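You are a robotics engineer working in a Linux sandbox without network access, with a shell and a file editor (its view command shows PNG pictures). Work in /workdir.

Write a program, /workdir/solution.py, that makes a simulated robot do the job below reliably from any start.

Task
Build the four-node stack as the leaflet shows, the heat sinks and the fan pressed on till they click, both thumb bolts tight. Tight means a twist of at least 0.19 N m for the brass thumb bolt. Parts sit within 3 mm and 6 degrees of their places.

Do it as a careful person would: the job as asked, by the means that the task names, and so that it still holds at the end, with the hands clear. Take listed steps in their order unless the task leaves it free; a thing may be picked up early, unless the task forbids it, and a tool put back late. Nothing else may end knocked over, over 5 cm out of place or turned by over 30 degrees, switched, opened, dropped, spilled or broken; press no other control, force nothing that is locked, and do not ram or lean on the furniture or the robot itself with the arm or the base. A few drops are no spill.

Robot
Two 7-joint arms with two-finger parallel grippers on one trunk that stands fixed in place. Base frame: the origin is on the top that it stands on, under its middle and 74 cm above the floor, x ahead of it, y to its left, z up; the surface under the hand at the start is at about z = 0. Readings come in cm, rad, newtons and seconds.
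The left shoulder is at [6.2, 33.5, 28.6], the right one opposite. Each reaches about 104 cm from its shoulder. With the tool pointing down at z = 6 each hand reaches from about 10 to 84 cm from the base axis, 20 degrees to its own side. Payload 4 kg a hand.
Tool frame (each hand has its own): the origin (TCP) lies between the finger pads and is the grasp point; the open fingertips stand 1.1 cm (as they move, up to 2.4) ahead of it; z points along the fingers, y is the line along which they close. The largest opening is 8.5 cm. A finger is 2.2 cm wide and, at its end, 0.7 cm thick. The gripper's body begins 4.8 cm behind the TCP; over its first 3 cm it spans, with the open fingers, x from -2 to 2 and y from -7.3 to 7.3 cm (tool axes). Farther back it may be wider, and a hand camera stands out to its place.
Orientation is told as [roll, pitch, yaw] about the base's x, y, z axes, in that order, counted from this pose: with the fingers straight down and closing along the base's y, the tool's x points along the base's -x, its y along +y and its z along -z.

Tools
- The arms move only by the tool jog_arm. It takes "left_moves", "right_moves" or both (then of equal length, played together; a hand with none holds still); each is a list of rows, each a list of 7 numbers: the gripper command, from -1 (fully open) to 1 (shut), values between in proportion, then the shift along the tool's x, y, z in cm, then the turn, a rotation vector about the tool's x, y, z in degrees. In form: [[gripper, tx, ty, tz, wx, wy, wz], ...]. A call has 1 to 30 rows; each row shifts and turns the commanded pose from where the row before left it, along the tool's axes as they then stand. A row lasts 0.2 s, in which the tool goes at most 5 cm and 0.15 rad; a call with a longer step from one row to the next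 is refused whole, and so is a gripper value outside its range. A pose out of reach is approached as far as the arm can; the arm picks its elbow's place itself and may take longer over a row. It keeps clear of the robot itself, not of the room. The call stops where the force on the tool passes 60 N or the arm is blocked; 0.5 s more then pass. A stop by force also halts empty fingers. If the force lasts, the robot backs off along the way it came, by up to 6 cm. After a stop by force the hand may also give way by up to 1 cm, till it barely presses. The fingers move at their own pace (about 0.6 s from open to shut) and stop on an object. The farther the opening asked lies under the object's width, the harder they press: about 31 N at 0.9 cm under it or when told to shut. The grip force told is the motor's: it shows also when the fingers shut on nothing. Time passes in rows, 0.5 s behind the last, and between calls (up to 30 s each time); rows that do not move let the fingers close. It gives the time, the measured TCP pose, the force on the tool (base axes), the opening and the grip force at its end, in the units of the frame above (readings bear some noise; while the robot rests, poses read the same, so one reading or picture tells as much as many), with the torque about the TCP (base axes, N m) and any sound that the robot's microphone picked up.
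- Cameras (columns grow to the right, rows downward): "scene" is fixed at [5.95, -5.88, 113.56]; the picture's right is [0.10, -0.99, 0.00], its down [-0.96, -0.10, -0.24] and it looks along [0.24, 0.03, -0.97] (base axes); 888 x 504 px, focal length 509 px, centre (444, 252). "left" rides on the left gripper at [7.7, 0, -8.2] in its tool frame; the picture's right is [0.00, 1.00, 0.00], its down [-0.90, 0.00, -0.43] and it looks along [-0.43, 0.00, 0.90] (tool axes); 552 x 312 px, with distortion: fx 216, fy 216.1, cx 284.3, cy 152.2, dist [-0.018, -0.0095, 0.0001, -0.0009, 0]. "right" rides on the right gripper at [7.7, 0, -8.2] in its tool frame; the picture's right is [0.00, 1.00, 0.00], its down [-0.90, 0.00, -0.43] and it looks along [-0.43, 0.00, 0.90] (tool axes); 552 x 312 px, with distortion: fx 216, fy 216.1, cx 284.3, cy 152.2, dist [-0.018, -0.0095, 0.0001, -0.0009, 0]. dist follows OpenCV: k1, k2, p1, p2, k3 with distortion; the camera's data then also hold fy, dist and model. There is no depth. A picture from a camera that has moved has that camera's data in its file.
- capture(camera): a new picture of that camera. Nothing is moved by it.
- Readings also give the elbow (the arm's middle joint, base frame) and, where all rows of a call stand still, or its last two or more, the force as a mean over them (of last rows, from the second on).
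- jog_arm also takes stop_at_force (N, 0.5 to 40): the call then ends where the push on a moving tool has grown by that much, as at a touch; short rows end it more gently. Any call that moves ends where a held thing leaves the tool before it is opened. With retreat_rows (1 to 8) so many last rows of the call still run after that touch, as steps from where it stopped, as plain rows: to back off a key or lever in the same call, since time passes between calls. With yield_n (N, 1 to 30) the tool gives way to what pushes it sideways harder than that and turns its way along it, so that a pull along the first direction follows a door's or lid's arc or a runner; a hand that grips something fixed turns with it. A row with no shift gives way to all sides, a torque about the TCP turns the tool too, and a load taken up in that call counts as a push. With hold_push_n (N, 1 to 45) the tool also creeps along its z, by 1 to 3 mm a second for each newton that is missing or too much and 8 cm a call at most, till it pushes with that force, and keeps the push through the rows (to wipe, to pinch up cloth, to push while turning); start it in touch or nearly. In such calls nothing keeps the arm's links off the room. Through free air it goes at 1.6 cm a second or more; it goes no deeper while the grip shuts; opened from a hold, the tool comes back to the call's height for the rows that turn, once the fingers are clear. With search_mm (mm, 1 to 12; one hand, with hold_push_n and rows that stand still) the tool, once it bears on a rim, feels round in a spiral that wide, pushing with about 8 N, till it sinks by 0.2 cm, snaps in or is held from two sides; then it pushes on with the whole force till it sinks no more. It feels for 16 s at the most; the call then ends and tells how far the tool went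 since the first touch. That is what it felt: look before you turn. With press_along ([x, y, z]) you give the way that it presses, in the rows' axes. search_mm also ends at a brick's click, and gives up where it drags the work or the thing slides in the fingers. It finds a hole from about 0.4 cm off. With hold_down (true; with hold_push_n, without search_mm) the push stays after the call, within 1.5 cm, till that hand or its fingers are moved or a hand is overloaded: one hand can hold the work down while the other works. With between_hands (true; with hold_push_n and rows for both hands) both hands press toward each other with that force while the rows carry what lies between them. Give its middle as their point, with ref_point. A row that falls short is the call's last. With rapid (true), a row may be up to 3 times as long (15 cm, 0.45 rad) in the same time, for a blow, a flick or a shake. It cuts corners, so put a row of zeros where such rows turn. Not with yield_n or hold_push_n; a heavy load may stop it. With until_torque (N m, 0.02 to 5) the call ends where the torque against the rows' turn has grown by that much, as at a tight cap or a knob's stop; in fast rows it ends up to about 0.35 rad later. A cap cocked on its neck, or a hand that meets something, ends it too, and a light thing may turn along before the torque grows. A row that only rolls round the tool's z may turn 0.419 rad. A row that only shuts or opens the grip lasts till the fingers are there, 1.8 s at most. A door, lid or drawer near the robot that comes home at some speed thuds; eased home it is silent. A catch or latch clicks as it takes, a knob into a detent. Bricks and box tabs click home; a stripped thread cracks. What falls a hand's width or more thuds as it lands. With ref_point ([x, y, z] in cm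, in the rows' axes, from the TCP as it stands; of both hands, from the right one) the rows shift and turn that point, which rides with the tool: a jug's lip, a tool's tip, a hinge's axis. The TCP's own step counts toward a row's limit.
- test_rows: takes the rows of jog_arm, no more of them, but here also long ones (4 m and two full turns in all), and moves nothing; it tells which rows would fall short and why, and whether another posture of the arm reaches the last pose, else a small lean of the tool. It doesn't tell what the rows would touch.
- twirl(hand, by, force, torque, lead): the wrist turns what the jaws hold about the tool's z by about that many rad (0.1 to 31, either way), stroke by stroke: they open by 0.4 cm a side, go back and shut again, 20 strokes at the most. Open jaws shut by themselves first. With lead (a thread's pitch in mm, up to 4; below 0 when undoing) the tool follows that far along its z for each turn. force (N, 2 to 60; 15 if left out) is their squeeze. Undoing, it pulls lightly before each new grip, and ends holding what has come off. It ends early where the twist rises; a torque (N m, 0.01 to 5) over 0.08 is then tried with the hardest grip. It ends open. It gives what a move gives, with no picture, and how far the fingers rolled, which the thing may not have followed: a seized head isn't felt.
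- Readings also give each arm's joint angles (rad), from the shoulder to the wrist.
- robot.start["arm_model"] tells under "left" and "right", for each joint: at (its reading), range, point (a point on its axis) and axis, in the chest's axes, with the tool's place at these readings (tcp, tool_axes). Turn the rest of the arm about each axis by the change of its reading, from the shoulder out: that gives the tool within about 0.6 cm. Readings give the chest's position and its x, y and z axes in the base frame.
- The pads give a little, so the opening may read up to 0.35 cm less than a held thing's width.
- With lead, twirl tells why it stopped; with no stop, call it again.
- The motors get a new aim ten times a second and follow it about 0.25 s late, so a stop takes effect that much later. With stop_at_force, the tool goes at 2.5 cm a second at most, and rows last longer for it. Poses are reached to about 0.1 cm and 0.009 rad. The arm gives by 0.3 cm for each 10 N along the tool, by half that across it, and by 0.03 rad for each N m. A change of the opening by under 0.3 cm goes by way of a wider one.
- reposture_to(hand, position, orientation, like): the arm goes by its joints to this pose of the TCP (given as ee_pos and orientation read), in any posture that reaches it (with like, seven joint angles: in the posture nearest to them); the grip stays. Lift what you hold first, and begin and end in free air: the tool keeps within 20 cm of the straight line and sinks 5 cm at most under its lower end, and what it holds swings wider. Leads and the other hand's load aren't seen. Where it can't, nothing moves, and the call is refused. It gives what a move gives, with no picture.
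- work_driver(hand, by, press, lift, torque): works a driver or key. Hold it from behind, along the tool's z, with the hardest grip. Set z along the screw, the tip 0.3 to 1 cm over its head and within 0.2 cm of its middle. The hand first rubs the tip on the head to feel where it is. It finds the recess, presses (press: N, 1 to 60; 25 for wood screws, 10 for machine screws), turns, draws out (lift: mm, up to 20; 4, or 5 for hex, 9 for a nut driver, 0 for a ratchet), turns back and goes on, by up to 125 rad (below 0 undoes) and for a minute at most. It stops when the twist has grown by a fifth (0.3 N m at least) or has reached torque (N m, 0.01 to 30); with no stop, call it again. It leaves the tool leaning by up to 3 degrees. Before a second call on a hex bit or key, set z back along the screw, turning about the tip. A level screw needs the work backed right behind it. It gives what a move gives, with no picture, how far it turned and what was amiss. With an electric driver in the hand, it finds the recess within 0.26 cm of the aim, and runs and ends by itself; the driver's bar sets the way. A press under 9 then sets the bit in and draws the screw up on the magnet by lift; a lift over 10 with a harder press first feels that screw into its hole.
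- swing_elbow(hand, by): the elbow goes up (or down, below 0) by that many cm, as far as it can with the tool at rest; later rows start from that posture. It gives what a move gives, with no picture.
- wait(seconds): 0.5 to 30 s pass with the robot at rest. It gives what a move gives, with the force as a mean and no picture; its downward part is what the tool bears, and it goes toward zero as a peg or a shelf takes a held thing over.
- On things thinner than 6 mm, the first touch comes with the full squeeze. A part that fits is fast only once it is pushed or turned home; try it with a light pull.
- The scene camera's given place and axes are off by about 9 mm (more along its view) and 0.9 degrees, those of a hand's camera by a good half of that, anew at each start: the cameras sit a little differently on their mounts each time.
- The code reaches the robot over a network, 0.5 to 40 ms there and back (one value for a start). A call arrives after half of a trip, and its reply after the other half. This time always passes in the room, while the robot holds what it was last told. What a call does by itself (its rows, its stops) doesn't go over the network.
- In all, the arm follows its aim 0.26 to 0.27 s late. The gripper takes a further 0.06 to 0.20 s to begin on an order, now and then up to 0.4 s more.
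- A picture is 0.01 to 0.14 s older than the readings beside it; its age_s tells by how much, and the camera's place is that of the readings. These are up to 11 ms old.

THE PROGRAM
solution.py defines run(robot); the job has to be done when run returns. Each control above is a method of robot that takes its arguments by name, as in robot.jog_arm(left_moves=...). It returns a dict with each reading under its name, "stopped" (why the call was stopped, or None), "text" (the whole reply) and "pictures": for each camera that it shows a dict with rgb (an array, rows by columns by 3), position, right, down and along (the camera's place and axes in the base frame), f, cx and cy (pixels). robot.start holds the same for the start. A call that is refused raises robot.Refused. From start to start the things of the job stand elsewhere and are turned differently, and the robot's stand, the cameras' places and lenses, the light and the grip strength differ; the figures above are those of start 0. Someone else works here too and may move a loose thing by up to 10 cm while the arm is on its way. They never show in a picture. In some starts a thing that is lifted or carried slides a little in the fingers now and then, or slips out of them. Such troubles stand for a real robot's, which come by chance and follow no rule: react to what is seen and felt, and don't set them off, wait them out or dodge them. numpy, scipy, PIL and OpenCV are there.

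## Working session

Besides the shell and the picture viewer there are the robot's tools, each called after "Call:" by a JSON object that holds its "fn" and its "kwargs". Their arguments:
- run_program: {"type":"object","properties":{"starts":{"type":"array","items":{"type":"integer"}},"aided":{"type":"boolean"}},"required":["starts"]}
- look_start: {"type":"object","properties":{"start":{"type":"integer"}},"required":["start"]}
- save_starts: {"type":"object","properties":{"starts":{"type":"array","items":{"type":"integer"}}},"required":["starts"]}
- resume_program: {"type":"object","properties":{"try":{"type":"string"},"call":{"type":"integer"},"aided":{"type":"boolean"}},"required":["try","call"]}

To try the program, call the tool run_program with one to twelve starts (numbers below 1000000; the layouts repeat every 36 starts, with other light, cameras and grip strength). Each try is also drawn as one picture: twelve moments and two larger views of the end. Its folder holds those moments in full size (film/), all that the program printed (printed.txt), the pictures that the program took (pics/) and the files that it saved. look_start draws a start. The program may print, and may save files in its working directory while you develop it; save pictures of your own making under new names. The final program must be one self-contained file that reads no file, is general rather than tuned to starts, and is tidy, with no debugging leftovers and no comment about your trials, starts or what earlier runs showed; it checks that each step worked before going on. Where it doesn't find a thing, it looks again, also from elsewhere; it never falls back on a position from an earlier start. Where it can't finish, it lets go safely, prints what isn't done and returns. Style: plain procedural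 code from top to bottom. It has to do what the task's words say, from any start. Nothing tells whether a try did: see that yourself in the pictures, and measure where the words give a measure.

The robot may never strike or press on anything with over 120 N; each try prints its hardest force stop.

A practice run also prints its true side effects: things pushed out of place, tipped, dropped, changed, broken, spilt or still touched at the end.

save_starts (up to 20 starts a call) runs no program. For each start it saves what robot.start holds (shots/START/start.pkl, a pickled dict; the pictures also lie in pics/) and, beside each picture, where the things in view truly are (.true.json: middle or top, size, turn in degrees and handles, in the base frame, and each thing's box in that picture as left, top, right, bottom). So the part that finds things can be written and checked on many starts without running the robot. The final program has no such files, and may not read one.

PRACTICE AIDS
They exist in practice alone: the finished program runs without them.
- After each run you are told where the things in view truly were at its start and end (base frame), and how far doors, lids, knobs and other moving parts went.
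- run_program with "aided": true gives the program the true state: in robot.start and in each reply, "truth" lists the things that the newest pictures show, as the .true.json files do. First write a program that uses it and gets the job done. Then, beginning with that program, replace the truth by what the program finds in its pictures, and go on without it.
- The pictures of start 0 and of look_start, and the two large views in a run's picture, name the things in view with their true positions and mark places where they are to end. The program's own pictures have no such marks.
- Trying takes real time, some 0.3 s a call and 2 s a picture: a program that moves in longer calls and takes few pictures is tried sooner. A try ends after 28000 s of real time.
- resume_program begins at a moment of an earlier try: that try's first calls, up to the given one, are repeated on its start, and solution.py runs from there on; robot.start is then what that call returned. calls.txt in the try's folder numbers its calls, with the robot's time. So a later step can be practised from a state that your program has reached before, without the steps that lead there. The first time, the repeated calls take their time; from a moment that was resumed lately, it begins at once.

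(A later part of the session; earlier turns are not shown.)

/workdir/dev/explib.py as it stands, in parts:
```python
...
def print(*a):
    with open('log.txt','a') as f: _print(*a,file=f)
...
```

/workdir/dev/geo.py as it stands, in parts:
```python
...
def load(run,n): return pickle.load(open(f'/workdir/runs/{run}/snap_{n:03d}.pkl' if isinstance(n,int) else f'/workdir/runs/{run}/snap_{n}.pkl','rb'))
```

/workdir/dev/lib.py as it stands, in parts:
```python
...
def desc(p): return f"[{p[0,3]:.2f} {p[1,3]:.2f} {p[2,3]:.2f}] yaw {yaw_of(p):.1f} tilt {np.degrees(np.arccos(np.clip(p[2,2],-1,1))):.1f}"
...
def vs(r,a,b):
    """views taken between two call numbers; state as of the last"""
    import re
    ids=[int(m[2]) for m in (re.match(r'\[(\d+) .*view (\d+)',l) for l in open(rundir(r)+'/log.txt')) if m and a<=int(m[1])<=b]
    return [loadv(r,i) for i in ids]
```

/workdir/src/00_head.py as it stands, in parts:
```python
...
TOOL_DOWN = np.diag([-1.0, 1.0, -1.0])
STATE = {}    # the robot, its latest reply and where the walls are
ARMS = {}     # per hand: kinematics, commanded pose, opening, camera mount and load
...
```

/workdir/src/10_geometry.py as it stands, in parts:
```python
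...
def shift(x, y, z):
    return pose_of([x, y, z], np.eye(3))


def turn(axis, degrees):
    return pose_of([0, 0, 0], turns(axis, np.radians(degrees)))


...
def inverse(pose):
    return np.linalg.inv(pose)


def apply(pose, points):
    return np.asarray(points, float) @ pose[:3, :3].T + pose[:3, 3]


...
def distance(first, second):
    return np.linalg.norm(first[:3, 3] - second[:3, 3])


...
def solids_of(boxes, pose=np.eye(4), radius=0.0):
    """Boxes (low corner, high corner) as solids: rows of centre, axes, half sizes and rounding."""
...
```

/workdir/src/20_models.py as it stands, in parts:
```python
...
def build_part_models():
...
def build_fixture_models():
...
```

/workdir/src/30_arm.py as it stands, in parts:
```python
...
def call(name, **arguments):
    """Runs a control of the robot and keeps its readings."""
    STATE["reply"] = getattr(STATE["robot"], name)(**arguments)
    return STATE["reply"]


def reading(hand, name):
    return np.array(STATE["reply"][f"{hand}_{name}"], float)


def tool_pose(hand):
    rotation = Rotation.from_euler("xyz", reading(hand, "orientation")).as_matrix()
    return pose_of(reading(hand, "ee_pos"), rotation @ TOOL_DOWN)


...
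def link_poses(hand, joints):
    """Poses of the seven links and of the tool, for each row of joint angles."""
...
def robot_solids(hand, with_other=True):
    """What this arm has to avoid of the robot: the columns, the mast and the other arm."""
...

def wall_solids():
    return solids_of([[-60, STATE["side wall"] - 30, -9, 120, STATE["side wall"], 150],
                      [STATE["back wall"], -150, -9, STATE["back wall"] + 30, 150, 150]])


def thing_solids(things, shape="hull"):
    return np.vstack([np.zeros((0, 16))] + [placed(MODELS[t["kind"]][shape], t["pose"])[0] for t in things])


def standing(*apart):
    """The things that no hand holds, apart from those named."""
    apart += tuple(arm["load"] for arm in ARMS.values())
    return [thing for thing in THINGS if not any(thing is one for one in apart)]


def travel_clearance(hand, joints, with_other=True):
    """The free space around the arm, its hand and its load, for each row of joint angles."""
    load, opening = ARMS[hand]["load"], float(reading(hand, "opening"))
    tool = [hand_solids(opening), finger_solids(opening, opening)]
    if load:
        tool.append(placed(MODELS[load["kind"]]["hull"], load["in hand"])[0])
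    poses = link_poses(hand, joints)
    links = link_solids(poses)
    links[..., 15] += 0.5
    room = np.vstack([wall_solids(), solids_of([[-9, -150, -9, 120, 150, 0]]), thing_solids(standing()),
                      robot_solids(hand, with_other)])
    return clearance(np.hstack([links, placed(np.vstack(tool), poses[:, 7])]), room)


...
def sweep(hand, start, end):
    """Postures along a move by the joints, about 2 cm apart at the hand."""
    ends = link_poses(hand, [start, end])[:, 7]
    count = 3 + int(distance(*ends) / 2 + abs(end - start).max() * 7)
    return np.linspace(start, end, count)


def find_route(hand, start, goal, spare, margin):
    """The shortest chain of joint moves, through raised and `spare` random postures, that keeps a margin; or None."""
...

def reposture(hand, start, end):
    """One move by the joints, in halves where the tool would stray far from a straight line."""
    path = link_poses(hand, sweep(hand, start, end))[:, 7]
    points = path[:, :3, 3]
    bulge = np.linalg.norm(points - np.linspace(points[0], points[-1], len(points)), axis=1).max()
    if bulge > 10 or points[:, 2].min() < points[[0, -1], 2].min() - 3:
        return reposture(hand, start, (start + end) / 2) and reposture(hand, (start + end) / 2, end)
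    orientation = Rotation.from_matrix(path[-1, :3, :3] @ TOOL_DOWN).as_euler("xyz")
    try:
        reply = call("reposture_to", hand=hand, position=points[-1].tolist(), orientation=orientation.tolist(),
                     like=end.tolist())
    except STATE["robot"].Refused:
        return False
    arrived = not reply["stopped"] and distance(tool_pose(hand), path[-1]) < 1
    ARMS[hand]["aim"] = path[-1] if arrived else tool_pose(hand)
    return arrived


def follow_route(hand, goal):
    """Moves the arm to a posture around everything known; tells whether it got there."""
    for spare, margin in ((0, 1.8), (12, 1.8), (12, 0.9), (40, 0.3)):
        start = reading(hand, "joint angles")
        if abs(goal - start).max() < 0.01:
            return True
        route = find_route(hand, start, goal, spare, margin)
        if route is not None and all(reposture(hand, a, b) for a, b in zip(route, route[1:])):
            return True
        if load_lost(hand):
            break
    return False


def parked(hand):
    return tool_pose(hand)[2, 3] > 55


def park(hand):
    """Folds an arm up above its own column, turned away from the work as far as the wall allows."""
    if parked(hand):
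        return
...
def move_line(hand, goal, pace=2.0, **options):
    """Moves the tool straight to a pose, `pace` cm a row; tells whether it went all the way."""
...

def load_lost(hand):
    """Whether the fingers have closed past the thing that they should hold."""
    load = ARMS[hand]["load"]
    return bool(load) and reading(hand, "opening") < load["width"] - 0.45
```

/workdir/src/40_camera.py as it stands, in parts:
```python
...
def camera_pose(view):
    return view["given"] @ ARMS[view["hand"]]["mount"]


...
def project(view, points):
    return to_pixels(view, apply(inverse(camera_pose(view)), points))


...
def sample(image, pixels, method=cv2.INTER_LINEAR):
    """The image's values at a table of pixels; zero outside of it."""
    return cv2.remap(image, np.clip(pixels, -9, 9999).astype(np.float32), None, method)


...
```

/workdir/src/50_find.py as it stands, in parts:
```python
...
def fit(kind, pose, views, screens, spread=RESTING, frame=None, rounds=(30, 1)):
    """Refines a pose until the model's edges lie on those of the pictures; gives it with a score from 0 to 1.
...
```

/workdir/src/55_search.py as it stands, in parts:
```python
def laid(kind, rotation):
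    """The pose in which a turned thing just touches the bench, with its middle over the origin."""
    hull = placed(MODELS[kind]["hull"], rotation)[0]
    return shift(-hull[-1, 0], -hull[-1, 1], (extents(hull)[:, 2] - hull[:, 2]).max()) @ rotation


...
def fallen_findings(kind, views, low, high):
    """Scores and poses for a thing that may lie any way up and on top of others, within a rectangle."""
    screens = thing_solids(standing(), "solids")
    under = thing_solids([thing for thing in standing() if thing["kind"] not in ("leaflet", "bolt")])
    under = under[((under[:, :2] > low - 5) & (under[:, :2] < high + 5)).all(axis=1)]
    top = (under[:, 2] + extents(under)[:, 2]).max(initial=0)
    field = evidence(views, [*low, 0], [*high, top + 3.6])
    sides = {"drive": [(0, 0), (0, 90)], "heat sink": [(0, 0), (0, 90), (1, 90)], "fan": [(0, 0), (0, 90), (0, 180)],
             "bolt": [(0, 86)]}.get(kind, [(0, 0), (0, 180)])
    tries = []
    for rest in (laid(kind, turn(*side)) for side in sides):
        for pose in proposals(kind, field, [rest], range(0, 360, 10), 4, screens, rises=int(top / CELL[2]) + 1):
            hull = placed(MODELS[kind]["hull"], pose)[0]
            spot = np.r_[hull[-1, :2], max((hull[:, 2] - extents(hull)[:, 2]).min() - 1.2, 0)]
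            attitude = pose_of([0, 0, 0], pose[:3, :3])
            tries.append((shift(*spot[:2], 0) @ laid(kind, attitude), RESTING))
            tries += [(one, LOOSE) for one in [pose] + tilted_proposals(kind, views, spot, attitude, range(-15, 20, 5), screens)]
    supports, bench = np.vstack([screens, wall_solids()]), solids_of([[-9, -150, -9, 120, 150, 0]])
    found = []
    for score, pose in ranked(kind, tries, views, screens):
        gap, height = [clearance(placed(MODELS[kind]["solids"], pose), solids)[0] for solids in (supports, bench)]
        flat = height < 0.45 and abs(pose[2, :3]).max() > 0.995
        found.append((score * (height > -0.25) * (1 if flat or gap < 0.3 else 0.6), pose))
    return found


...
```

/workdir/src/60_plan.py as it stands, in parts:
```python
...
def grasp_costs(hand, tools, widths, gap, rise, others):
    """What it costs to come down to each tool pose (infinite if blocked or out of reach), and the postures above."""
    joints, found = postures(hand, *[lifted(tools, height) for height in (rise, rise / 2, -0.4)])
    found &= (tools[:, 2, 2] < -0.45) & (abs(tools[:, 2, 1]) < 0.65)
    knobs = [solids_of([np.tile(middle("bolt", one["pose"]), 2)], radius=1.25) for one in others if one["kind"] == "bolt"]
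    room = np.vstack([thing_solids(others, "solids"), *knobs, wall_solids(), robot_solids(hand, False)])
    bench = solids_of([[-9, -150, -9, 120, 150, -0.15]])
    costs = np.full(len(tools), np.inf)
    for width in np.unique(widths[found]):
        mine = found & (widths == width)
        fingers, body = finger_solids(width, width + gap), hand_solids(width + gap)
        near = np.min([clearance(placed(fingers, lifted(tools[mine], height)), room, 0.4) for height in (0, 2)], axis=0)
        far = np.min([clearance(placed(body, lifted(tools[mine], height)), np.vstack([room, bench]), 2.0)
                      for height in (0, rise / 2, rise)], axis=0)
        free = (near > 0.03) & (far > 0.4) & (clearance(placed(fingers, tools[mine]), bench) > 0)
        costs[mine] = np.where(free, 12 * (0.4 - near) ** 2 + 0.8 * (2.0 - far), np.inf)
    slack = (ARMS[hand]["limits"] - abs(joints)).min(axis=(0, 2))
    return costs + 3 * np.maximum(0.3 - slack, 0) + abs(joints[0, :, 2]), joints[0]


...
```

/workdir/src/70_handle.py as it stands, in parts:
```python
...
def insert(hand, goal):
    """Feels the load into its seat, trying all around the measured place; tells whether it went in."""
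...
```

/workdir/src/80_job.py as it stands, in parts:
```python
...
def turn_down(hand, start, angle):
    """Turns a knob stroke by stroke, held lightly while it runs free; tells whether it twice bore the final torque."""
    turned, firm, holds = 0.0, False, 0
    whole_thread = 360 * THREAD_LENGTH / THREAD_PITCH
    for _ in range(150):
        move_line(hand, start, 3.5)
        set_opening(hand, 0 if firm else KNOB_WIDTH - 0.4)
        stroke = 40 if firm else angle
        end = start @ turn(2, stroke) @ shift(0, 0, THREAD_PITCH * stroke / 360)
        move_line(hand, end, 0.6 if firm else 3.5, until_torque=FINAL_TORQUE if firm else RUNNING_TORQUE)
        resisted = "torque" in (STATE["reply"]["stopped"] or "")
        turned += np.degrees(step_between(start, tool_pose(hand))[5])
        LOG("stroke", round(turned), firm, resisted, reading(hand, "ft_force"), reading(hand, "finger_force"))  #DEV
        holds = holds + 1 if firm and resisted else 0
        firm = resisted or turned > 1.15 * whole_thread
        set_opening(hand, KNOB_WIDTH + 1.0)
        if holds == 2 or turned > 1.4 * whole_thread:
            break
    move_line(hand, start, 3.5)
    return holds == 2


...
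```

```bash
cd /workdir; ls dev; cat dev/trace.py dev/build.sh dev/sub.py dev/lib.py dev/all.sh dev/m.sh dev/l.sh
```

```text
all.sh
ba.py
build.sh
c.sh
drv.py
drv2.py
drv3.py
e1.py
e2.py
e3.py
e4.py
e5.py
e6.py
e7.py
e8.py
e9.py
explib.py
fake.py
fitdims.py
geo.py
hard.py
kin.py
l.sh
lib.py
m.sh
meas.py
plan.py
redo.py
resume.py
stock.py
sub.py
summ.py
summ2.py
surveys.txt
surveys_old.txt
trace.py
world_0.pkl
world_1.pkl
world_10.pkl
world_11.pkl
world_12.pkl
world_13.pkl
world_14.pkl
world_15.pkl
world_16.pkl
world_17.pkl
world_18.pkl
world_19.pkl
world_2.pkl
world_20.pkl
world_21.pkl
world_22.pkl
world_23.pkl
world_24.pkl
world_25.pkl
world_26.pkl
world_27.pkl
world_28.pkl
world_29.pkl
world_3.pkl
world_30.pkl
world_31.pkl
world_32.pkl
world_33.pkl
world_34.pkl
world_35.pkl
world_4.pkl
world_5.pkl
world_6.pkl
world_7.pkl
world_8.pkl
world_9.pkl


# ---- development tracing
import pickle as _pk, time as _tm, traceback as _tb
_T0=_tm.time(); _N={'calls':0,'view':0}
def LOG(*a):
    with open('log.txt','a') as f:
        with np.printoptions(precision=2,suppress=True,linewidth=250): print(f"[{_N['calls']} {STATE.get('reply',{}).get('time_s',0):.0f}s r{_tm.time()-_T0:.0f} c{_tm.process_time():.0f}]",*a,file=f)
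class _Spy:
    def __init__(s,r): s.r=r; s.start=r.start; s.Refused=r.Refused
    def __getattr__(s,n):
        def f(**k):
            try: r=getattr(s.r,n)(**k)
            except s.Refused as e: LOG('REFUSED',n,str(e)[:200],k.get('position'),k.get('like')); raise
            _N['calls']+=1
            if n not in('capture','wait','test_rows'):
                h=k.get('hand') or ('left' if 'left_moves' in k else 'right')
                ex=[l[:230] for l in r['text'].split('\n') if not l.startswith(('left_','right_','time_s','chest','left joints','right joints'))]
                ex=['TOUCH' if 'as much as was asked' in e else e for e in ex]
                dq=f" dq={abs(np.array(k['like'])-r[h+'_joint angles']).max():.2f}" if 'like' in k else ''
                LOG('  .',n[:5],h[0],np.array(r[h+'_ee_pos']),np.degrees(r[h+'_orientation']).round(1),'F',np.array(r[h+'_ft_force']),'o',r[h+'_opening'],dq,{a:b for a,b in k.items() if a not in('hand','position','orientation','like','left_moves','right_moves')} or '',*ex)
            if n=='capture' and r.get('truth'): _truth(r,k['camera'])
            return r
        return f
_NAMES={'stack base':'base','node board':'board','silver drive':'drive','white roof':'roof','black heat sink':'heat sink','brass thumb bolt':'bolt','black fan':'fan'}
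_said=set()
def _truth(r,h):
    l=ARMS[h]['load']
    if l: l['pose']=tool_pose(h)@l['in hand']
    for t in r['truth']:
        k=_NAMES.get(t['name'],t['name']); c=[u for u in THINGS if u['kind']==k]
        if not c: continue
        mid=lambda u: apply(u['pose'],[0,0,KNOB_TOP/2]) if k=='bolt' else middle(k,u['pose'])
        u=min(c,key=lambda u:np.linalg.norm(mid(u)-t['centre'])); d=t['centre']-mid(u)
        if u is l and np.linalg.norm(d)<3: LOG('TRUE load',k,'off(tool mm)',d@tool_pose(h)[:3,:3]*10,'tilt',t['tilt'],round(np.degrees(np.arccos(min(u['pose'][2,2],1)))))
        elif np.linalg.norm(d)>.35 and (k,*t['centre']) not in _said: _said.add((k,*t['centre'])); LOG('TRUE differs',k,t['centre'],t['yaw'],t['tilt'],'by',d)
_mv=make_view
def make_view(hand,picture):
    v=_mv(hand,picture); v['id']=_N['view']; _N['view']+=1
    _pk.dump({'view':v,'stack':STACK,'arms':ARMS,'things':THINGS,'state':{k:(x if k!='reply' else {a:b for a,b in x.items() if a!='pictures'}) for k,x in STATE.items() if k not in('robot','views')},'calls':_N['calls']},open(f"v{v['id']:03d}.pkl",'wb'))
    LOG('  view',v['id'],hand); return v
_run=run
def run(robot):
    try: _run(_Spy(robot))
    except SystemError as e: LOG('STOP',e)
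    except Exception: LOG('CRASH',_tb.format_exc()); raise
    finally: LOG('END')
def DESC(p): return f"[{p[0,3]:.2f} {p[1,3]:.2f} {p[2,3]:.2f}] yaw {np.degrees(np.arctan2(p[1,0],p[0,0])):.1f} tilt {np.degrees(np.arccos(np.clip(p[2,2],-1,1))):.1f}"
cd /workdir; cat src/*.py $* dev/trace.py > solution.py; python -m pyflakes solution.py 2>/dev/null; python -c "compile(open('/workdir/solution.py').read(),'s','exec')"; date
def sub(f,a,b):
    f='/workdir/src/'+[x for x in __import__('os').listdir('/workdir/src') if f in x][0]
    s=open(f).read(); assert s.count(a)==1,(f,a,s.count(a)); open(f,'w').write(s.replace(a,b))
def put(f,name,text):
    """replace top-level function `name` by text"""
    import re
    f='/workdir/src/'+[x for x in __import__('os').listdir('/workdir/src') if f in x][0]
    s=open(f).read(); m=re.search(r'^def '+name+r'\(.*?(?=\n\n\n|\Z)',s,re.S|re.M); assert m,name
    new=s[:m.start()]+text.strip('\n')+s[m.end():] if text.strip() else s[:m.start()].rstrip('\n')+s[m.end():]
    open(f,'w').write(new.rstrip('\n')+'\n')
import glob,pickle,json,sys,time,os
for _f in sorted(glob.glob('/workdir/src/*.py')): exec(compile(open(_f).read(),_f,'exec'))
np.set_printoptions(precision=2,suppress=True,linewidth=220)
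def LOG(*a): pass
class Fake: pass
def start_of(s):
    r=Fake();r.start=pickle.load(open(f'/workdir/shots/{s}/start.pkl','rb'));STATE.clear();THINGS.clear();STATE.update(robot=r,reply=r.start)
    for h in HANDS: learn_arm(h)
    return [make_view(h,r.start['pictures'][h]) for h in HANDS]
def truth(s):
    T={}
    for c in ['scene','left','right']:
        for t in json.load(open(f'/workdir/shots/{s%36}/pics/000_{c}.true.json'))['things']: T[(t['name'],tuple(t['centre']))]=t
    return list(T.values())
def rundir(r):
    a,_,b=str(r).partition('_'); return sorted(glob.glob(f'/workdir/runs/{int(a):03d}_start'+(b or '*')))[0]
def loadv(r,i,state=True):
    d=pickle.load(open(f'{rundir(r)}/v{i:03d}.pkl','rb'))
    if state:
        ARMS.clear();ARMS.update(d['arms']);THINGS[:]=d['things'];STACK[:]=d.get('stack',[]);STATE.clear();STATE.update(d['state'])
    return d['view']
def nviews(r): return len(glob.glob(rundir(r)+'/v*.pkl'))
def save(n,im): cv2.imwrite('/workdir/viz/'+n,im[...,::-1] if im.ndim==3 else im)
def tile(ims,n):
    ims=list(ims)
    while len(ims)%n: ims.append(ims[0]*0)
    return np.vstack([np.hstack(ims[i:i+n]) for i in range(0,len(ims),n)])
def survey_of(r,n=18):
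    f=f'/tmp/sv_{r}.pkl'
    if not os.path.exists(f):
        V=[loadv(r,i) for i in range(min(n,nviews(r)))]; THINGS.clear()
        for h in HANDS: ARMS[h]['mount']=np.eye(4); calibrate_by_features(h,V)
        find_walls(V); pickle.dump((V,ARMS,STATE),open(f,'wb'))
    V,a,s=pickle.load(open(f,'rb')); ARMS.clear();ARMS.update(a);STATE.clear();STATE.update(s);THINGS.clear(); return V
def mosaic(V,z,x0,x1,y0,y1,res=.1,p=6):
    X,Y=np.meshgrid(np.arange(x1,x0,-res),np.arange(y1,y0,-res),indexing='ij');P=np.dstack([X,Y,X*0+z]);acc=0;W=1e-12
    for v in V:
        px=project(v,P);w=(sample(open_pixels(v),px,cv2.INTER_NEAREST)*(30/np.linalg.norm(P-camera_pose(v)[:3,3],axis=2))**p)[...,None]
        acc=acc+w*sample(v['rgb'],px);W=W+w
    return (acc/W).astype(np.uint8)
def yaw_of(p): return np.degrees(np.arctan2(p[1,0],p[0,0]))
def desc(p): return f"[{p[0,3]:.2f} {p[1,3]:.2f} {p[2,3]:.2f}] yaw {yaw_of(p):.1f} tilt {np.degrees(np.arccos(np.clip(p[2,2],-1,1))):.1f}"
def overlay(v,things,z=2,crop=None):
    im=cv2.resize(v['rgb'],None,fx=z,fy=z,interpolation=cv2.INTER_CUBIC); S=thing_solids(things,'solids')
    for t in things:
        if 'edges' not in MODELS[t['kind']]: continue
        e=MODELS[t['kind']]['edges'];p=apply(t['pose'],e[:,:3]);p+=e[:,6:]*unit(np.cross(e[:,3:6]@t['pose'][:3,:3].T,p-camera_pose(v)[:3,3]))
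        for q in (project(v,p[in_sight(v,p,S)])+.5)*z-.5: cv2.circle(im,(int(q[0]*16),int(q[1]*16)),10 if z<3 else 16,(255,0,255) if 'red' not in t['kind'] and t['kind']!='mat' else (0,255,255),-1,cv2.LINE_AA,4)
    if crop is not None:
        c=project(v,np.array(crop[0],float))*z;r=crop[1]; im=cv2.warpAffine(im,np.float32([[1,0,int(r-c[0])],[0,1,int(r-c[1])]]),(2*r,2*r))
    return im
DESC=desc
NAMES={'stack base':'base','node board':'board','silver drive':'drive','white roof':'roof','black heat sink':'heat sink'}
def check(s):
    out=[]
    for t in truth(s):
        k=NAMES.get(t['name'],t['name']); c=[u for u in THINGS if u['kind']==k]
        if k not in MODELS: continue
        if not c: out.append(f'MISSING {k}');continue
        u=min(c,key=lambda u:np.linalg.norm(middle(k,u['pose'])-t['centre']));d=np.linalg.norm(middle(k,u['pose'])-t['centre']);per=MODELS[k]['period']
        dy=abs((yaw_of(u['pose'])-t['yaw']+per/2)%per-per/2);dt=abs(np.degrees(np.arccos(min(u['pose'][2,2],1)))-t['tilt'])
        if d>.25 or dy>(6 if k=='heat sink' else 2.5) or dt>3: out.append(f"BAD {k} {t['centre']} yaw {t['yaw']} tilt {t['tilt']}: d {d:.2f} dyaw {dy:.1f} dtilt {dt:.1f} sc {u['score']:.2f}")
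    return out
def world(r):
    V=survey_of(r);a,s,T=pickle.load(open(f'/workdir/dev/world_{r.split("_")[1]}.pkl','rb'));ARMS.update(a);THINGS[:]=T
    for v in V: v.pop('open',0)
    return V
def strip(V,p,things=(),n=7,z=4,r=110):
    p=np.array(p,float);W=nearest_views(V,p,n);ims=[overlay(v,list(things),z,(p,r)) for v in W];return np.hstack(ims+[np.zeros((2*r,2*r,3),np.uint8)]*(n-len(ims)))
def by_calls(r,c):
    for i in range(nviews(r)):
        if pickle.load(open(f'{rundir(r)}/v{i:03d}.pkl','rb'))['calls']>=c: return loadv(r,i)
def vs(r,a,b):
    """views taken between two call numbers; state as of the last"""
    import re
    ids=[int(m[2]) for m in (re.match(r'\[(\d+) .*view (\d+)',l) for l in open(rundir(r)+'/log.txt')) if m and a<=int(m[1])<=b]
    return [loadv(r,i) for i in ids]
# usage: all.sh script  -> runs it on all surveyed layouts, two at a time
export OMP_NUM_THREADS=1 OPENBLAS_NUM_THREADS=1
cat /workdir/dev/surveys.txt | xargs -n 1 -P 2 sh -c "python $* \$0 > /tmp/out_\$0.txt 2>&1"
for r in $(cat /workdir/dev/surveys.txt); do cat /tmp/out_$r.txt; done
# m.sh RUN_START : short story: only plans that are not plain, or that were followed by trouble
sh /workdir/dev/l.sh $1 "PLAN|MISS|SLID|TIGHT|ROOM|TRUE diff|RESULT|stack|REFUS|label|CRASH|Error|NOTE" | sed -E 's/tool \[.*//; s/ by \[.*//; s/TRUE differs/TRUE/; s/heat sink/sink/g; s/-?0\.00\]/0]/; s/ tilt 0\.0//' | awk '/PLAN/&&/ seat /{ if(bad) print; else held=$0; bad=0; next} {if(held) print held; held=""; print; if(/MISS|PLAN/) bad=1}' | cut -c1-${2:-125}
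# l.sh RUN_START [pattern]
r=$(printf %03d ${1%_*}); grep -v "   \. \|  view\|found\|spare\|mount ch\|calibrated" /workdir/runs/${r}_start${1#*_}/log.txt | grep -E "${2:-.}" | sed -E 's/ r[0-9]+ c[0-9]+\]/]/; s/ +/ /g' | cut -c1-190
```

```bash
cd /workdir; cat dev/hard.py dev/plan.py dev/stock.py; ls -t /tmp/*.py | head; grep -h -o -E "(stopped|Stopped|slipped|left the|force)[^\[]{0,160}" runs/021_*/log.txt | sed -E 's/[0-9.]+/N/g' | sort | uniq -c | sort -rn | head -12; grep -h REFUSED runs/02*/log.txt | cut -c1-260 | head -4
```

```text
exec(open('/workdir/dev/lib.py').read())
build_part_models();build_fixture_models();build_grasps()
CASES={'10_5':None,'10_6':(57,-44),'10_7':(58.4,-38.7),'10_8':(54.4,-42),'9_19':(46.4,-86.9),'19_17':(57.2,-59.5),'19_21':(39.2,-62.6),'19_23':(50.9,-39.7),'20_26':(52.2,-46.2),'20_28':(59.7,-54.9),'20_30':(59,-40.7),'20_31':(54.6,-40.5)}
def case(r):
    world(r);STACK[:]=of_kind('base');STACK[0]['seated']=True
    C=of_kind('heat sink')+of_kind('drive')
    t=min(C,key=lambda t:np.linalg.norm(t['pose'][:2,3]-CASES[r]) if CASES[r] else t['pose'][1,3])
    THINGS[:]=[u for u in THINGS if u is t or u['kind'] not in('heat sink','drive','board')]
    return t
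if len(sys.argv)>1:
  for r in CASES:
    t=case(r);c=middle(t['kind'],t['pose']);b=min(of_kind('bolt'),key=lambda u:u['pose'][1,3])['pose'][:3,3]
    print(r,t['kind'],'wall',round(c[1]-STATE['side wall'],1),'bolt rel',(b-c)[:2].round(1),'yaw',round(yaw_of(t['pose'])))
    o=[]
    for roll in (0,5,10,15):
        n=[y for y in range(-45,46,3) if any(plan_picks(t,(y,s*roll)) for s in (1,-1))];o.append(f'r{roll}:{len(n)}'+(f'({min(n,key=abs)})' if n else ''))
    hull=thing_solids([t]);P=[]
    for h in range(0,360,20):
        way=turn(2,h)[:3,0];spot=hull[0,:3]+ray_depths(hull[0,:3],way[None],hull)[0,0]*way-[0,0,extents(hull)[0,2]-.15]
        T,own=pushing_tools(spot,h,2000);k=sum(np.isfinite(grasp_costs(H,T,0*own,0,5,standing())[0]).sum() for H in ['right'])
        if k:P.append(f'{h}:{k}')
    print('    ',*o,' push',*P)
exec(open('/workdir/dev/lib.py').read())
build_part_models();build_fixture_models();t=time.time();build_grasps()
for r in sys.argv[1:]:
    world(r)
    for t in THINGS: t['seated']=False
    STACK[:]=of_kind('base');STACK[0]['seated']=True;out=[];t0=time.time()
    c=stroke_cost(STACK[0]);out.append(f'S{c:.1f}')
    if c>14:
        p=cheapest(plan_push(STACK[0],(1.5,3,4.5),stroke_cost));out.append(f"ROOM {p['cost']:.1f} {p.get('stroke')}")
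        if 'goal' in p: STACK[0]['pose']=p['goal'];out.append(f'S{stroke_cost(STACK[0]):.1f}')
    for kind in ORDER:
        sup,off=seat_of(kind);seat=sup['pose']@off;C=[t for t in THINGS if t['kind']==kind and not t['seated']]
        if not C: th={'kind':kind};THINGS.append(th);out.append(kind[:2]+'?')
        for i in range(4*bool(C)):
            p=cheapest(next_plans(kind))
            if p['cost']>=30: th=C[0];out.append(f"FAIL {kind} {desc(th['pose'])} {p['cost']:.0f}");break
            th=p['thing'];th['pose']=p['goal']
            if p['job']=='push': out.append(f"PUSH {kind[:2]}{p['hand'][0].upper()}{p['cost']:.0f} {p['stroke'][:2].round()} tilt {np.degrees(np.arcsin(p['tool'][2,:2])).round()}")
            elif p['cost']>7.5 or abs(p['tool'][2,1])>.1 and kind!='board': out.append(f"{'*'*(p['job']!='seat')}{th['kind'][:2]}{p['hand'][0].upper()}{p['cost']:.0f}g{p['opening']-p['grasp']['width']:.1f}r{np.degrees(np.arcsin(p['tool'][2,1])):.0f}")
            if p['job']=='seat': break
        th['pose']=seat;th['seated']=True;STACK.append(th)
    print(r,round(time.time()-t0),*out)
exec(open('/workdir/dev/lib.py').read())
build_part_models();build_fixture_models()
for r in sys.argv[1:]:
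    V=survey_of(r);L=[]
    LOG=lambda *a:L.append(a)
    t=time.time();take_stock(V);print(r,round(time.time()-t),STATE['side wall'],STATE['back wall'],*[(t['pose'][:2,3]-[STATE['back wall'],STATE['side wall']]).round().astype(int) for t in THINGS if t['kind'] in('leaflet','fan')],end='')
    o={}
    for l in L:
        if l[0]=='found': o.setdefault(l[1][:3],[]).append(f'{l[2]*100:.0f}')
        if l[0]=='  spare' and '(' not in o[l[1][:3]][-1]: o[l[1][:3]].append(f'({l[2]*100:.0f})')
    print('  ',' '.join(k+':'+','.join(v) for k,v in o.items()));[print('  ',c) for c in check(int(r.split('_')[1]))]
    pickle.dump((ARMS,STATE,THINGS),open(f'/workdir/dev/world_{r.split("_")[1]}.pkl','wb'))
/tmp/a.py
/tmp/e.py
/tmp/b.py
/tmp/t.py
/tmp/t2.py
   1417 force': N}
   1274 force': N} TOUCH
    255 force': N} head pan, tilt: 
     49 force': N} stops so far: N, the hardest at N N
     17 force': N} stops so far: N, the hardest at N N TOUCH
     12 stopped in row N (left hand): the torque grew by the amount asked; the commanded pose is now the measured one
     12 force': N} heard: snap TOUCH
     10 stopped in row N (right hand): the torque grew by the amount asked; the commanded pose is now the measured one
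      7 stopped (left hand): the force on the tool passed its limit at N N (the readings are from after the stop); the commanded pose is now the measured one
      4 stopped (right hand): the held thing left the tool; the commanded pose is now the measured one
      2 force': N} stops so far: N, the hardest at N N stopped in row N (right hand): the held thing left the tool; the commanded pose is now the measured one
      2 force': N} heard: snap stops so far: N, the hardest at N N TOUCH
[1006 1748s r1646 c125] REFUSED reposture_to it found no way there; nothing moved [47.053164130036464, 26.225008590142817, 8.070669182229596] [-0.1891191891703221, 0.7399343859283348, 0.0, 1.7674669756727206, -0.5752634688889802, 1.0107590794315675, -0.6564871
[1006 1748s r1646 c125] REFUSED reposture_to it found no way there; nothing moved [47.053164130036464, 26.225008590142817, 8.070669182229596] [-0.1891191891703221, 0.7399343859283348, 0.0, 1.7674669756727206, -0.5752634688889802, 1.0107590794315675, -0.6564871
[1006 1748s r1646 c125] REFUSED reposture_to it found no way there; nothing moved [47.053164130036464, 26.225008590142817, 8.070669182229596] [-0.1891191891703221, 0.7399343859283348, 0.0, 1.7674669756727206, -0.5752634688889802, 1.0107590794315675, -0.6564871
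[1006 1748s r1647 c125] REFUSED reposture_to it found no way there; nothing moved [47.053164130036464, 26.225008590142817, 8.070669182229596] [-0.1891191891703221, 0.7399343859283348, 0.0, 1.7674669756727206, -0.5752634688889802, 1.0107590794315675, -0.6564871
```

```bash
cd /workdir; cat /tmp/a.py; echo ------; cat /tmp/e.py; echo -----; cat /tmp/b.py; cat > /tmp/w.py <<'E'
import pickle,numpy as np
o=[]
for i in range(36):
    a,s,T=pickle.load(open(f'/workdir/dev/world_{i}.pkl','rb'))
    st=pickle.load(open(f'/workdir/shots/{i}/start.pkl','rb'))
    o.append((s['side wall'],s['back wall'],st['left_ee_pos'][0],st['left_ee_pos'][1]-s['side wall'],st['left_ee_pos'][2],max(t['pose'][1,3] for t in T if t['kind'] not in('clutter','leaflet'))-s['side wall']))
print(np.min(o,0),np.max(o,0))
E
python /tmp/w.py
```

```text
exec(open('/workdir/dev/lib.py').read())
build_part_models();build_fixture_models();ims=[]
for r in ('21_37','21_38','21_46'):
    L=open(rundir(r)+'/log.txt').read().split('\n');on=0
    for l in L:
        if 'PLAN' in l: on='PLAN bolt' in l
        if on and 'in hand' in l:
            c=int(l[1:].split()[0]);v=vs(r,c,c)[-1];t=ARMS[v['hand']]['load'];p=v['tool']@t['in hand']
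            im=overlay(v,[],5,(apply(p,[0,0,8]),190));q=(project(v,p[:3,3])-project(v,apply(p,[0,0,8])))*5+192;cv2.line(im,(int(q[0]+20),int(q[1])),(int(q[0]+40),int(q[1])),(255,0,0));ims.append(im[:,90:290])
save('a.png',np.hstack(ims))
------
import sys; sys.path.insert(0,'dev'); from sub import *
put('30_','gripper_solids','''def gripper_solids(opening):
    """The palm and the links that carry the fingers, in the tool frame."""
    tip, side, crank = finger_reach(opening), opening / 2, 0.7 - 0.095 * opening
    knuckle = (3.06 + 3.17 * np.cos(crank), 3.17 * np.sin(crank) - 8.35)
    heel, root = (side + 2.57, tip - 5.1), (side + 0.75, tip - 4.45)
    links = np.vstack([bar((3.06, -8.35), knuckle, 1.45), bar(knuckle, heel, 1.45), bar(heel, root, 1.45),
                       bar((1.32, -7.75), root, 2)])
    return np.vstack([links, placed(links, turn(2, 180))[0], solids_of([[-2.1, -4.3, -10.5, 2.1, 4.3, -6.3]])])
''')
-----
exec(open('/workdir/dev/lib.py').read())
build_part_models();build_fixture_models()
ims=[]
for r,c in (('21_37',5),('21_37',100),('21_37',78),('21_46',57)):
    v=by_calls(r,c);v.pop('open',0);m=open_pixels(v);im=(255*(v['rgb']/255)**.6).astype(np.uint8);im[cv2.morphologyEx(m,cv2.MORPH_GRADIENT,np.ones((2,2)))>0]=(255,0,0);ims.append(im)
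save('a.png',tile(ims,2))
[-89.5         69.5         45.19        36.04        28.22
  75.15393703] [-44.25        75.          54.35        85.67        39.16
  80.15887155]
```

```bash
cd /workdir; cp -r src /tmp/src_021; cat > /tmp/e.py <<'E'
import sys; sys.path.insert(0,'dev'); from sub import *
put('30_','wall_solids','''def wall_solids():
    """The two walls, and the room that other jobs may take farther along the bench."""
    side, back = STATE["side wall"], STATE["back wall"]
    return solids_of([[-60, side - 30, -9, 120, side, 150], [back, -150, -9, back + 30, 150, 150],
                      [44, side + 100, -9, 120, 150, 30], [16, side + 100, -9, 120, 150, 12]])


def bench_solids(top=0.0):
    return solids_of([[-9, -150, -9, 120, 150, top]])
''')
sub('30_','''np.vstack([wall_solids(), solids_of([[-9, -150, -9, 120, 150, 0]]), thing_solids(standing()),
                      robot_solids(hand, with_other)])''','''np.vstack([wall_solids(), bench_solids(), thing_solids(standing()), robot_solids(hand, with_other)])''')
put('30_','reposture','''def reposture(hand, start, end):
    """One move by the joints, in halves where the tool would stray from a straight line; tells whether it arrived."""
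    path = link_poses(hand, sweep(hand, start, end))[:, 7]
    points = path[:, :3, 3]
    bulge = np.linalg.norm(points - np.linspace(points[0], points[-1], len(points)), axis=1).max()
    if bulge < 10 and points[:, 2].min() > points[[0, -1], 2].min() - 3:
        orientation = Rotation.from_matrix(path[-1, :3, :3] @ TOOL_DOWN).as_euler("xyz")
        try:
            reply = call("reposture_to", hand=hand, position=points[-1].tolist(), orientation=orientation.tolist(),
                         like=end.tolist())
            arrived = not reply["stopped"] and distance(tool_pose(hand), path[-1]) < 1
            ARMS[hand]["aim"] = path[-1] if arrived else tool_pose(hand)
            return arrived
        except STATE["robot"].Refused:
            if abs(end - start).max() < 0.15:
                return move_line(hand, path[-1])
    return reposture(hand, start, (start + end) / 2) and reposture(hand, (start + end) / 2, end)
''')
put('30_','follow_route','''def follow_route(hand, goal):
    """Moves the arm to a posture around everything known; tells whether it got there."""
    for spare, margin in ((0, 1.8), (12, 1.8), (12, 0.9), (40, 0.3)):
        start = reading(hand, "joint angles")
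        if abs(goal - start).max() < 0.01:
            return True
        route = find_route(hand, start, goal, spare, margin)
        if route is None:
            continue
        for last, onward in zip(route, route[1:]):
            if not reposture(hand, last, onward):
                break
        else:
            return True
        if load_lost(hand):
            break
        if stopped_by("force") or stopped_by("blocked"):
            reposture(hand, reading(hand, "joint angles"), last)
            break
    return False
''')
sub('30_','''def tool_pose(hand):''','''def stopped_by(cause):
    return cause in (STATE["reply"].get("stopped") or "")


def tool_pose(hand):''')
put('30_','load_lost','''def load_lost(hand):
    """Whether fingers that should hold a thing are closer together than any part is wide."""
    return bool(ARMS[hand]["load"]) and reading(hand, "opening") < 0.7
''')
sub('55_','''supports, bench = np.vstack([screens, wall_solids()]), solids_of([[-9, -150, -9, 120, 150, 0]])''','''supports, bench = np.vstack([screens, wall_solids()]), bench_solids()''')
sub('60_','solids_of([[-9, -150, -9, 120, 150, -0.15]])','bench_solids(-0.15)')
sub('80_','''"torque" in (STATE["reply"]["stopped"] or "")''','stopped_by("torque")')
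E
python /tmp/e.py; grep -h -A12 "PLAN drive" runs/021_*/log.txt | grep -o " o [0-9.]*" | sort -k2 -n | uniq -c | head -8; sh dev/m.sh 21_36 | tail -22; sh dev/m.sh 21_41 | tail -32 | head -24;  sh dev/m.sh 21_48 | tail -14
```

```text
     58  o 0.0
      1  o 0.01
      3  o 1.04
      6  o 1.05
      4  o 1.06
     14  o 1.07
      5  o 1.08
     21  o 1.09
[622 1169s] in hand 0.17 [0.4 0. 0.13 0. 0.02 0.02] 0.36 [-0.79 0.03 2.38 -0.02 -0.05 0.12] SLID
[745 1354s] MISS
[748 1356s] TRUE sink [24.5, 16.5, 1.1] 30.0 90
[754 1369s] PLAN sink seat right 1.5 [24.61 16.14 0.28] yaw -150.3 tilt 5.4 
[765 1406s] in hand 0.1 [-0.6 0.01 -0.15 -0. -0.11 0. ] 0.14 [-0.58 0.04 -0.49 -0. -0.11 -0.02] SLID
[867 1531s] MISS
[870 1534s] TRUE sink [34.4, 13.4, 1.1] -159.0 90
[876 1549s] PLAN sink seat left 1.3 [34.34 13.37 0] yaw 21.1 
[890 1579s] in hand 0.28 [-1.29 -0.03 -0.24 0. -0.17 -0. ] 0.4 [-0.85 -0.03 -1.25 -0.01 -0.06 0.04] SLID
[989 1703s] MISS
[992 1705s] TRUE sink [38.5, 13.8, 1.1] -177.0 90
[998 1716s] PLAN sink detour left 7.5 [38.33 13.12 1.40] yaw 109.1 tilt 90.0 
[1012 1759s] TRUE sink [38.3, 13.7, 1.1] -173.0 90
[1074 1870s] PLAN sink seat right 4.8 [31.37 -1.35 5.95] yaw 84.0 tilt 95.1 
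[1085 1922s] MISS
[1097 1940s] PLAN sink push left 34.6 [38.39 13.15 1.10] yaw -172.4 tilt 90.0 
[1110 1982s] TRUE sink [35.3, 13.0, 1.1] -169.0 90
[1119 2002s] PLAN sink push left 34.6 [35.46 12.45 1.10] yaw -169.8 tilt 90.0 
[1130 2040s] TRUE sink [32.1, 12.5, 1.1] -171.0 90
[1139 2054s] PLAN sink push right 34.6 [32.21 11.89 1.10] yaw -171.4 tilt 90.0 
[1153 2098s] TRUE sink [35.0, 13.1, 1.1] -170.0 90
[1165 2143s] RESULT ['fit the sink', 'fit the roof', 'fit the fan', 'fit the bolt', 'fit the bolt', 'tighten a bolt', 'tighte
[1528 2233s] PLAN board seat left 1.3 [28.25 -25.83 1.45] yaw -179.6 tilt 16.9 
[1568 2293s] TRUE board [24.7, -2.1, 8.6] 45.0 0
[1589 2328s] PLAN sink seat right 4.1 [12.96 10.07 0] yaw 71.7 
[1703 2475s] MISS
[1713 2492s] PLAN sink seat right 2.5 [19.74 13.32 0] yaw 65.2 
[1826 2643s] MISS
[1835 2656s] PLAN sink seat right 3.7 [14.65 12.43 0] yaw 60.6 
[1950 2804s] MISS
[1959 2818s] PLAN sink seat right 2.6 [22.19 14.00 0] yaw 76.2 
[1970 2840s] in hand -0.02 [ 0.02 -0.02 -0.02 -0. 0.02 0.02] 0.22 [ 0.51 -0. 2.08 -0.01 -0.07 0.03] SLID
[2075 2977s] MISS
[2084 2992s] PLAN sink seat right 0.9 [27.86 16.91 0] yaw 20.8 
[2198 3144s] MISS
[2209 3169s] PLAN sink seat right 3.3 [13.84 14.99 0] yaw 85.9 
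[2322 3319s] MISS
[2332 3338s] PLAN sink seat right 0.9 [26.32 13.96 0] yaw 40.2 
[2341 3352s] MISS
[2351 3368s] PLAN sink seat right 1.1 [31.18 16.75 0] yaw 42.0 
[2461 3515s] MISS
[2471 3533s] PLAN sink seat right 1.7 [21.92 16.34 0] yaw 76.8 
[2583 3680s] MISS
[2593 3696s] PLAN sink seat right 3.7 [13.71 15.07 0] yaw 51.0 
[2704 3843s] MISS
[2715 3861s] PLAN sink seat right 2.5 [21.76 16.66 0] yaw 59.1 
[742 1516s] PLAN drive detour right 10.1 [51.62 -48.65 0] yaw 86.6 
[752 1547s] MISS
[771 1583s] label -274.9473491087782
[771 1583s] PLAN drive push right 35.4 [36.28 -41.04 0.55] yaw -89.6 tilt 90.0 
[782 1613s] TRUE drive [35.2, -37.8, 0.6] 91.0 90
[797 1642s] label 232.260464017441
[797 1642s] PLAN drive push left 34.7 [36.19 -37.85 0.55] yaw -87.7 tilt 90.0 
[813 1688s] TRUE drive [34.9, -40.9, 0.6] 88.0 90
[828 1720s] label -172.3183444996834
[828 1720s] PLAN drive detour left 12.0 [35.80 -40.88 0.48] yaw -91.5 tilt 77.9 
[839 1752s] MISS
[844 1762s] TRUE drive [36.9, -44.5, 0.6] 103.0 90
[844 1762s] TRUE sink [40.0, -47.4, 0.7] -97.0 0
[854 1802s] RESULT ['fit the drive', 'fit the sink', 'fit the roof', 'fit the fan', 'fit the bolt', 'fit the bolt', 'tighten 
```

```bash
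cd /workdir; for r in runs/019* runs/020* runs/021*; do awk '/PLAN/{p=1} p&&/found/' $r/log.txt 2>/dev/null | sed -E 's/.*found //; s/ \[.*tilt/ t/' ; done | sort | awk '{k=$1; o[k]=o[k]" "$(NF-2)"/"int($NF)} END{for(k in o) print k,o[k]}'; cat /tmp/out_*.txt | head -0; (sh dev/all.sh dev/stock.py > /tmp/stock_a.txt 2>&1 &) ; sleep 1; echo
```

```text
no  2.4019405212524178e-08,/1 -0.8023462782334793,/0 -0.8974170856896442,/0 -0.8085421152271322,/0 -0.8085421152271322,/0 -0.641777607581369,/0 -0.641777607581369,/0 -0.641777607581369,/0 -0.641777607581369,/0 -0.5752634688889802,/0 -0.5752634688889802,/0 -0.5752634688889802,/0 -0.5752634688889802,/0
heat  0.16/0 0.16/95 0.21/0 0.22/5 0.27/0 0.3/75 0.32/2 0.33/0 0.33/0 0.33/0 0.34/0 0.34/0 0.35/0 0.36/0 0.36/90 0.38/0 0.39/0 0.39/0 0.39/0 0.4/6 0.41/0 0.41/0 0.41/90 0.42/0 0.42/0 0.42/0 0.43/0 0.43/90 0.44/0 0.44/0 0.44/0 0.44/0 0.44/0 0.44/0 0.45/0 0.46/0 0.46/0 0.46/0 0.47/0 0.47/0 0.47/0 0.48/0 0.48/0 0.48/90 0.48/90 0.5/0 0.5/90
board  0.21/0 0.25/0 0.27/0
red  0.41/5
yellow  0.42/0
drive  0.1/0 0.1/1 0.1/5 0.11/0 0.11/0 0.11/0 0.11/0 0.11/0 0.11/0 0.12/0 0.12/0 0.14/0 0.15/0 0.16/0 0.18/41 0.19/0 0.2/0 0.23/0 0.23/90 0.23/90 0.25/90 0.25/90 0.27/0 0.29/90 0.3/0 0.3/0 0.3/102 0.3/90 0.3/90 0.31/90 0.33/0 0.36/0 0.37/0 0.39/0 0.39/0 0.4/0
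roof  0.33/0 0.35/0 0.36/0 0.37/0 0.38/0
green  0.38/0
blue  0.45/0 0.45/0 0.45/0 0.45/0 0.45/0 0.46/0 0.47/0
```

```bash
cd /workdir; pkill xargs; pkill -f stock.py; cat > /tmp/a.py <<'E'
exec(open('/workdir/dev/lib.py').read())
build_part_models();build_fixture_models()
FIN=np.array([[[x,y,1.32] for y in np.linspace(-.9,.9,37)] for x in np.linspace(-1,1,15)])
def amp(v,pose):
    P=apply(pose,FIN);eye=apply(inverse(pose),camera_pose(v)[:3,3])-[0,0,1.3]
    if eye[2]<.2*np.linalg.norm(eye): return None
    b=sample(v['rgb'].astype(np.float32),project(v,P)).mean(axis=(0,2));w=np.hanning(37);y=FIN[0,:,1]
    px=np.linalg.norm(np.diff(project(v,P[7,[0,-1]]),axis=0))/1.8*.345
    return f"{abs((w*(b-np.average(b,weights=w))*np.exp(2j*np.pi*y/.345)).sum())/w.sum():.2f}/{px:.1f}px/{b.mean():.0f}"
for r,a,b,c,yaw,tilt in (('21_36',746,754,[24.5,16.5,1.1],30,90),('21_36',868,876,[34.4,13.4,1.1],-159,90),('21_36',990,998,[38.5,13.8,1.1],-177,90),('21_36',1108,1119,[35.3,13,1.1],-169,90),('21_36',1128,1139,[32.1,12.5,1.1],-171,90),('21_41',1704,1713,[19.74,13.32,.65],65,0),('21_41',2076,2084,[27.86,16.91,.65],20.8,0),('21_48',840,854,[40,-47.4,.65],-97,0)):
    V=vs(r,a,b);p=shift(c[0],c[1],0)@turn(2,yaw)@laid('heat sink',turn(0,tilt));p,s=fit('heat sink',p,V,thing_solids([]),rounds=(30,10,1))
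    print(r,a,round(s,2),desc(p),[amp(v,p) for v in V],[amp(v,p@shift(0,0,1.3)@turn(1,180)) for v in V])
E
python /tmp/a.py
```

```text
21_36 746 0.36 [24.24 17.11 1.10] yaw 28.9 tilt 90.0 [None, None, None] [None, '0.39/1.4px/49', None]
21_36 868 0.45 [34.53 12.85 1.10] yaw -160.4 tilt 90.0 ['0.03/0.7px/54', None, None] [None, '0.07/1.2px/7', '0.06/1.6px/20']
21_36 990 0.43 [38.57 13.15 1.10] yaw -176.6 tilt 90.0 [None, '0.06/1.3px/46', None] ['0.08/0.8px/20', None, None]
21_36 1108 0.43 [35.46 12.45 1.10] yaw -169.9 tilt 90.0 [None, '0.02/1.5px/57', None, '0.11/2.4px/14'] ['0.11/0.9px/30', None, None, None]
21_36 1128 0.5 [32.21 11.89 1.10] yaw -171.4 tilt 90.0 [None, None, '0.06/1.7px/24', '0.06/1.2px/41'] [None, '0.02/1.0px/27', None, None]
21_41 1704 0.41 [19.74 13.32 -0.00] yaw 65.1 tilt 0.0 ['0.06/3.3px/16', '0.09/3.2px/37', '0.04/3.3px/74'] [None, None, None]
21_41 2076 0.38 [27.86 16.91 0.00] yaw 20.8 tilt 0.0 ['0.04/3.3px/33', '0.04/3.2px/73', '0.08/3.3px/59'] [None, None, None]
21_48 840 0.33 [40.08 -47.42 0.00] yaw -97.1 tilt 0.0 ['1.77/4.0px/24', '2.39/3.6px/35', '1.04/2.3px/24', '4.33/3.2px/16'] [None, None, None, None]
```

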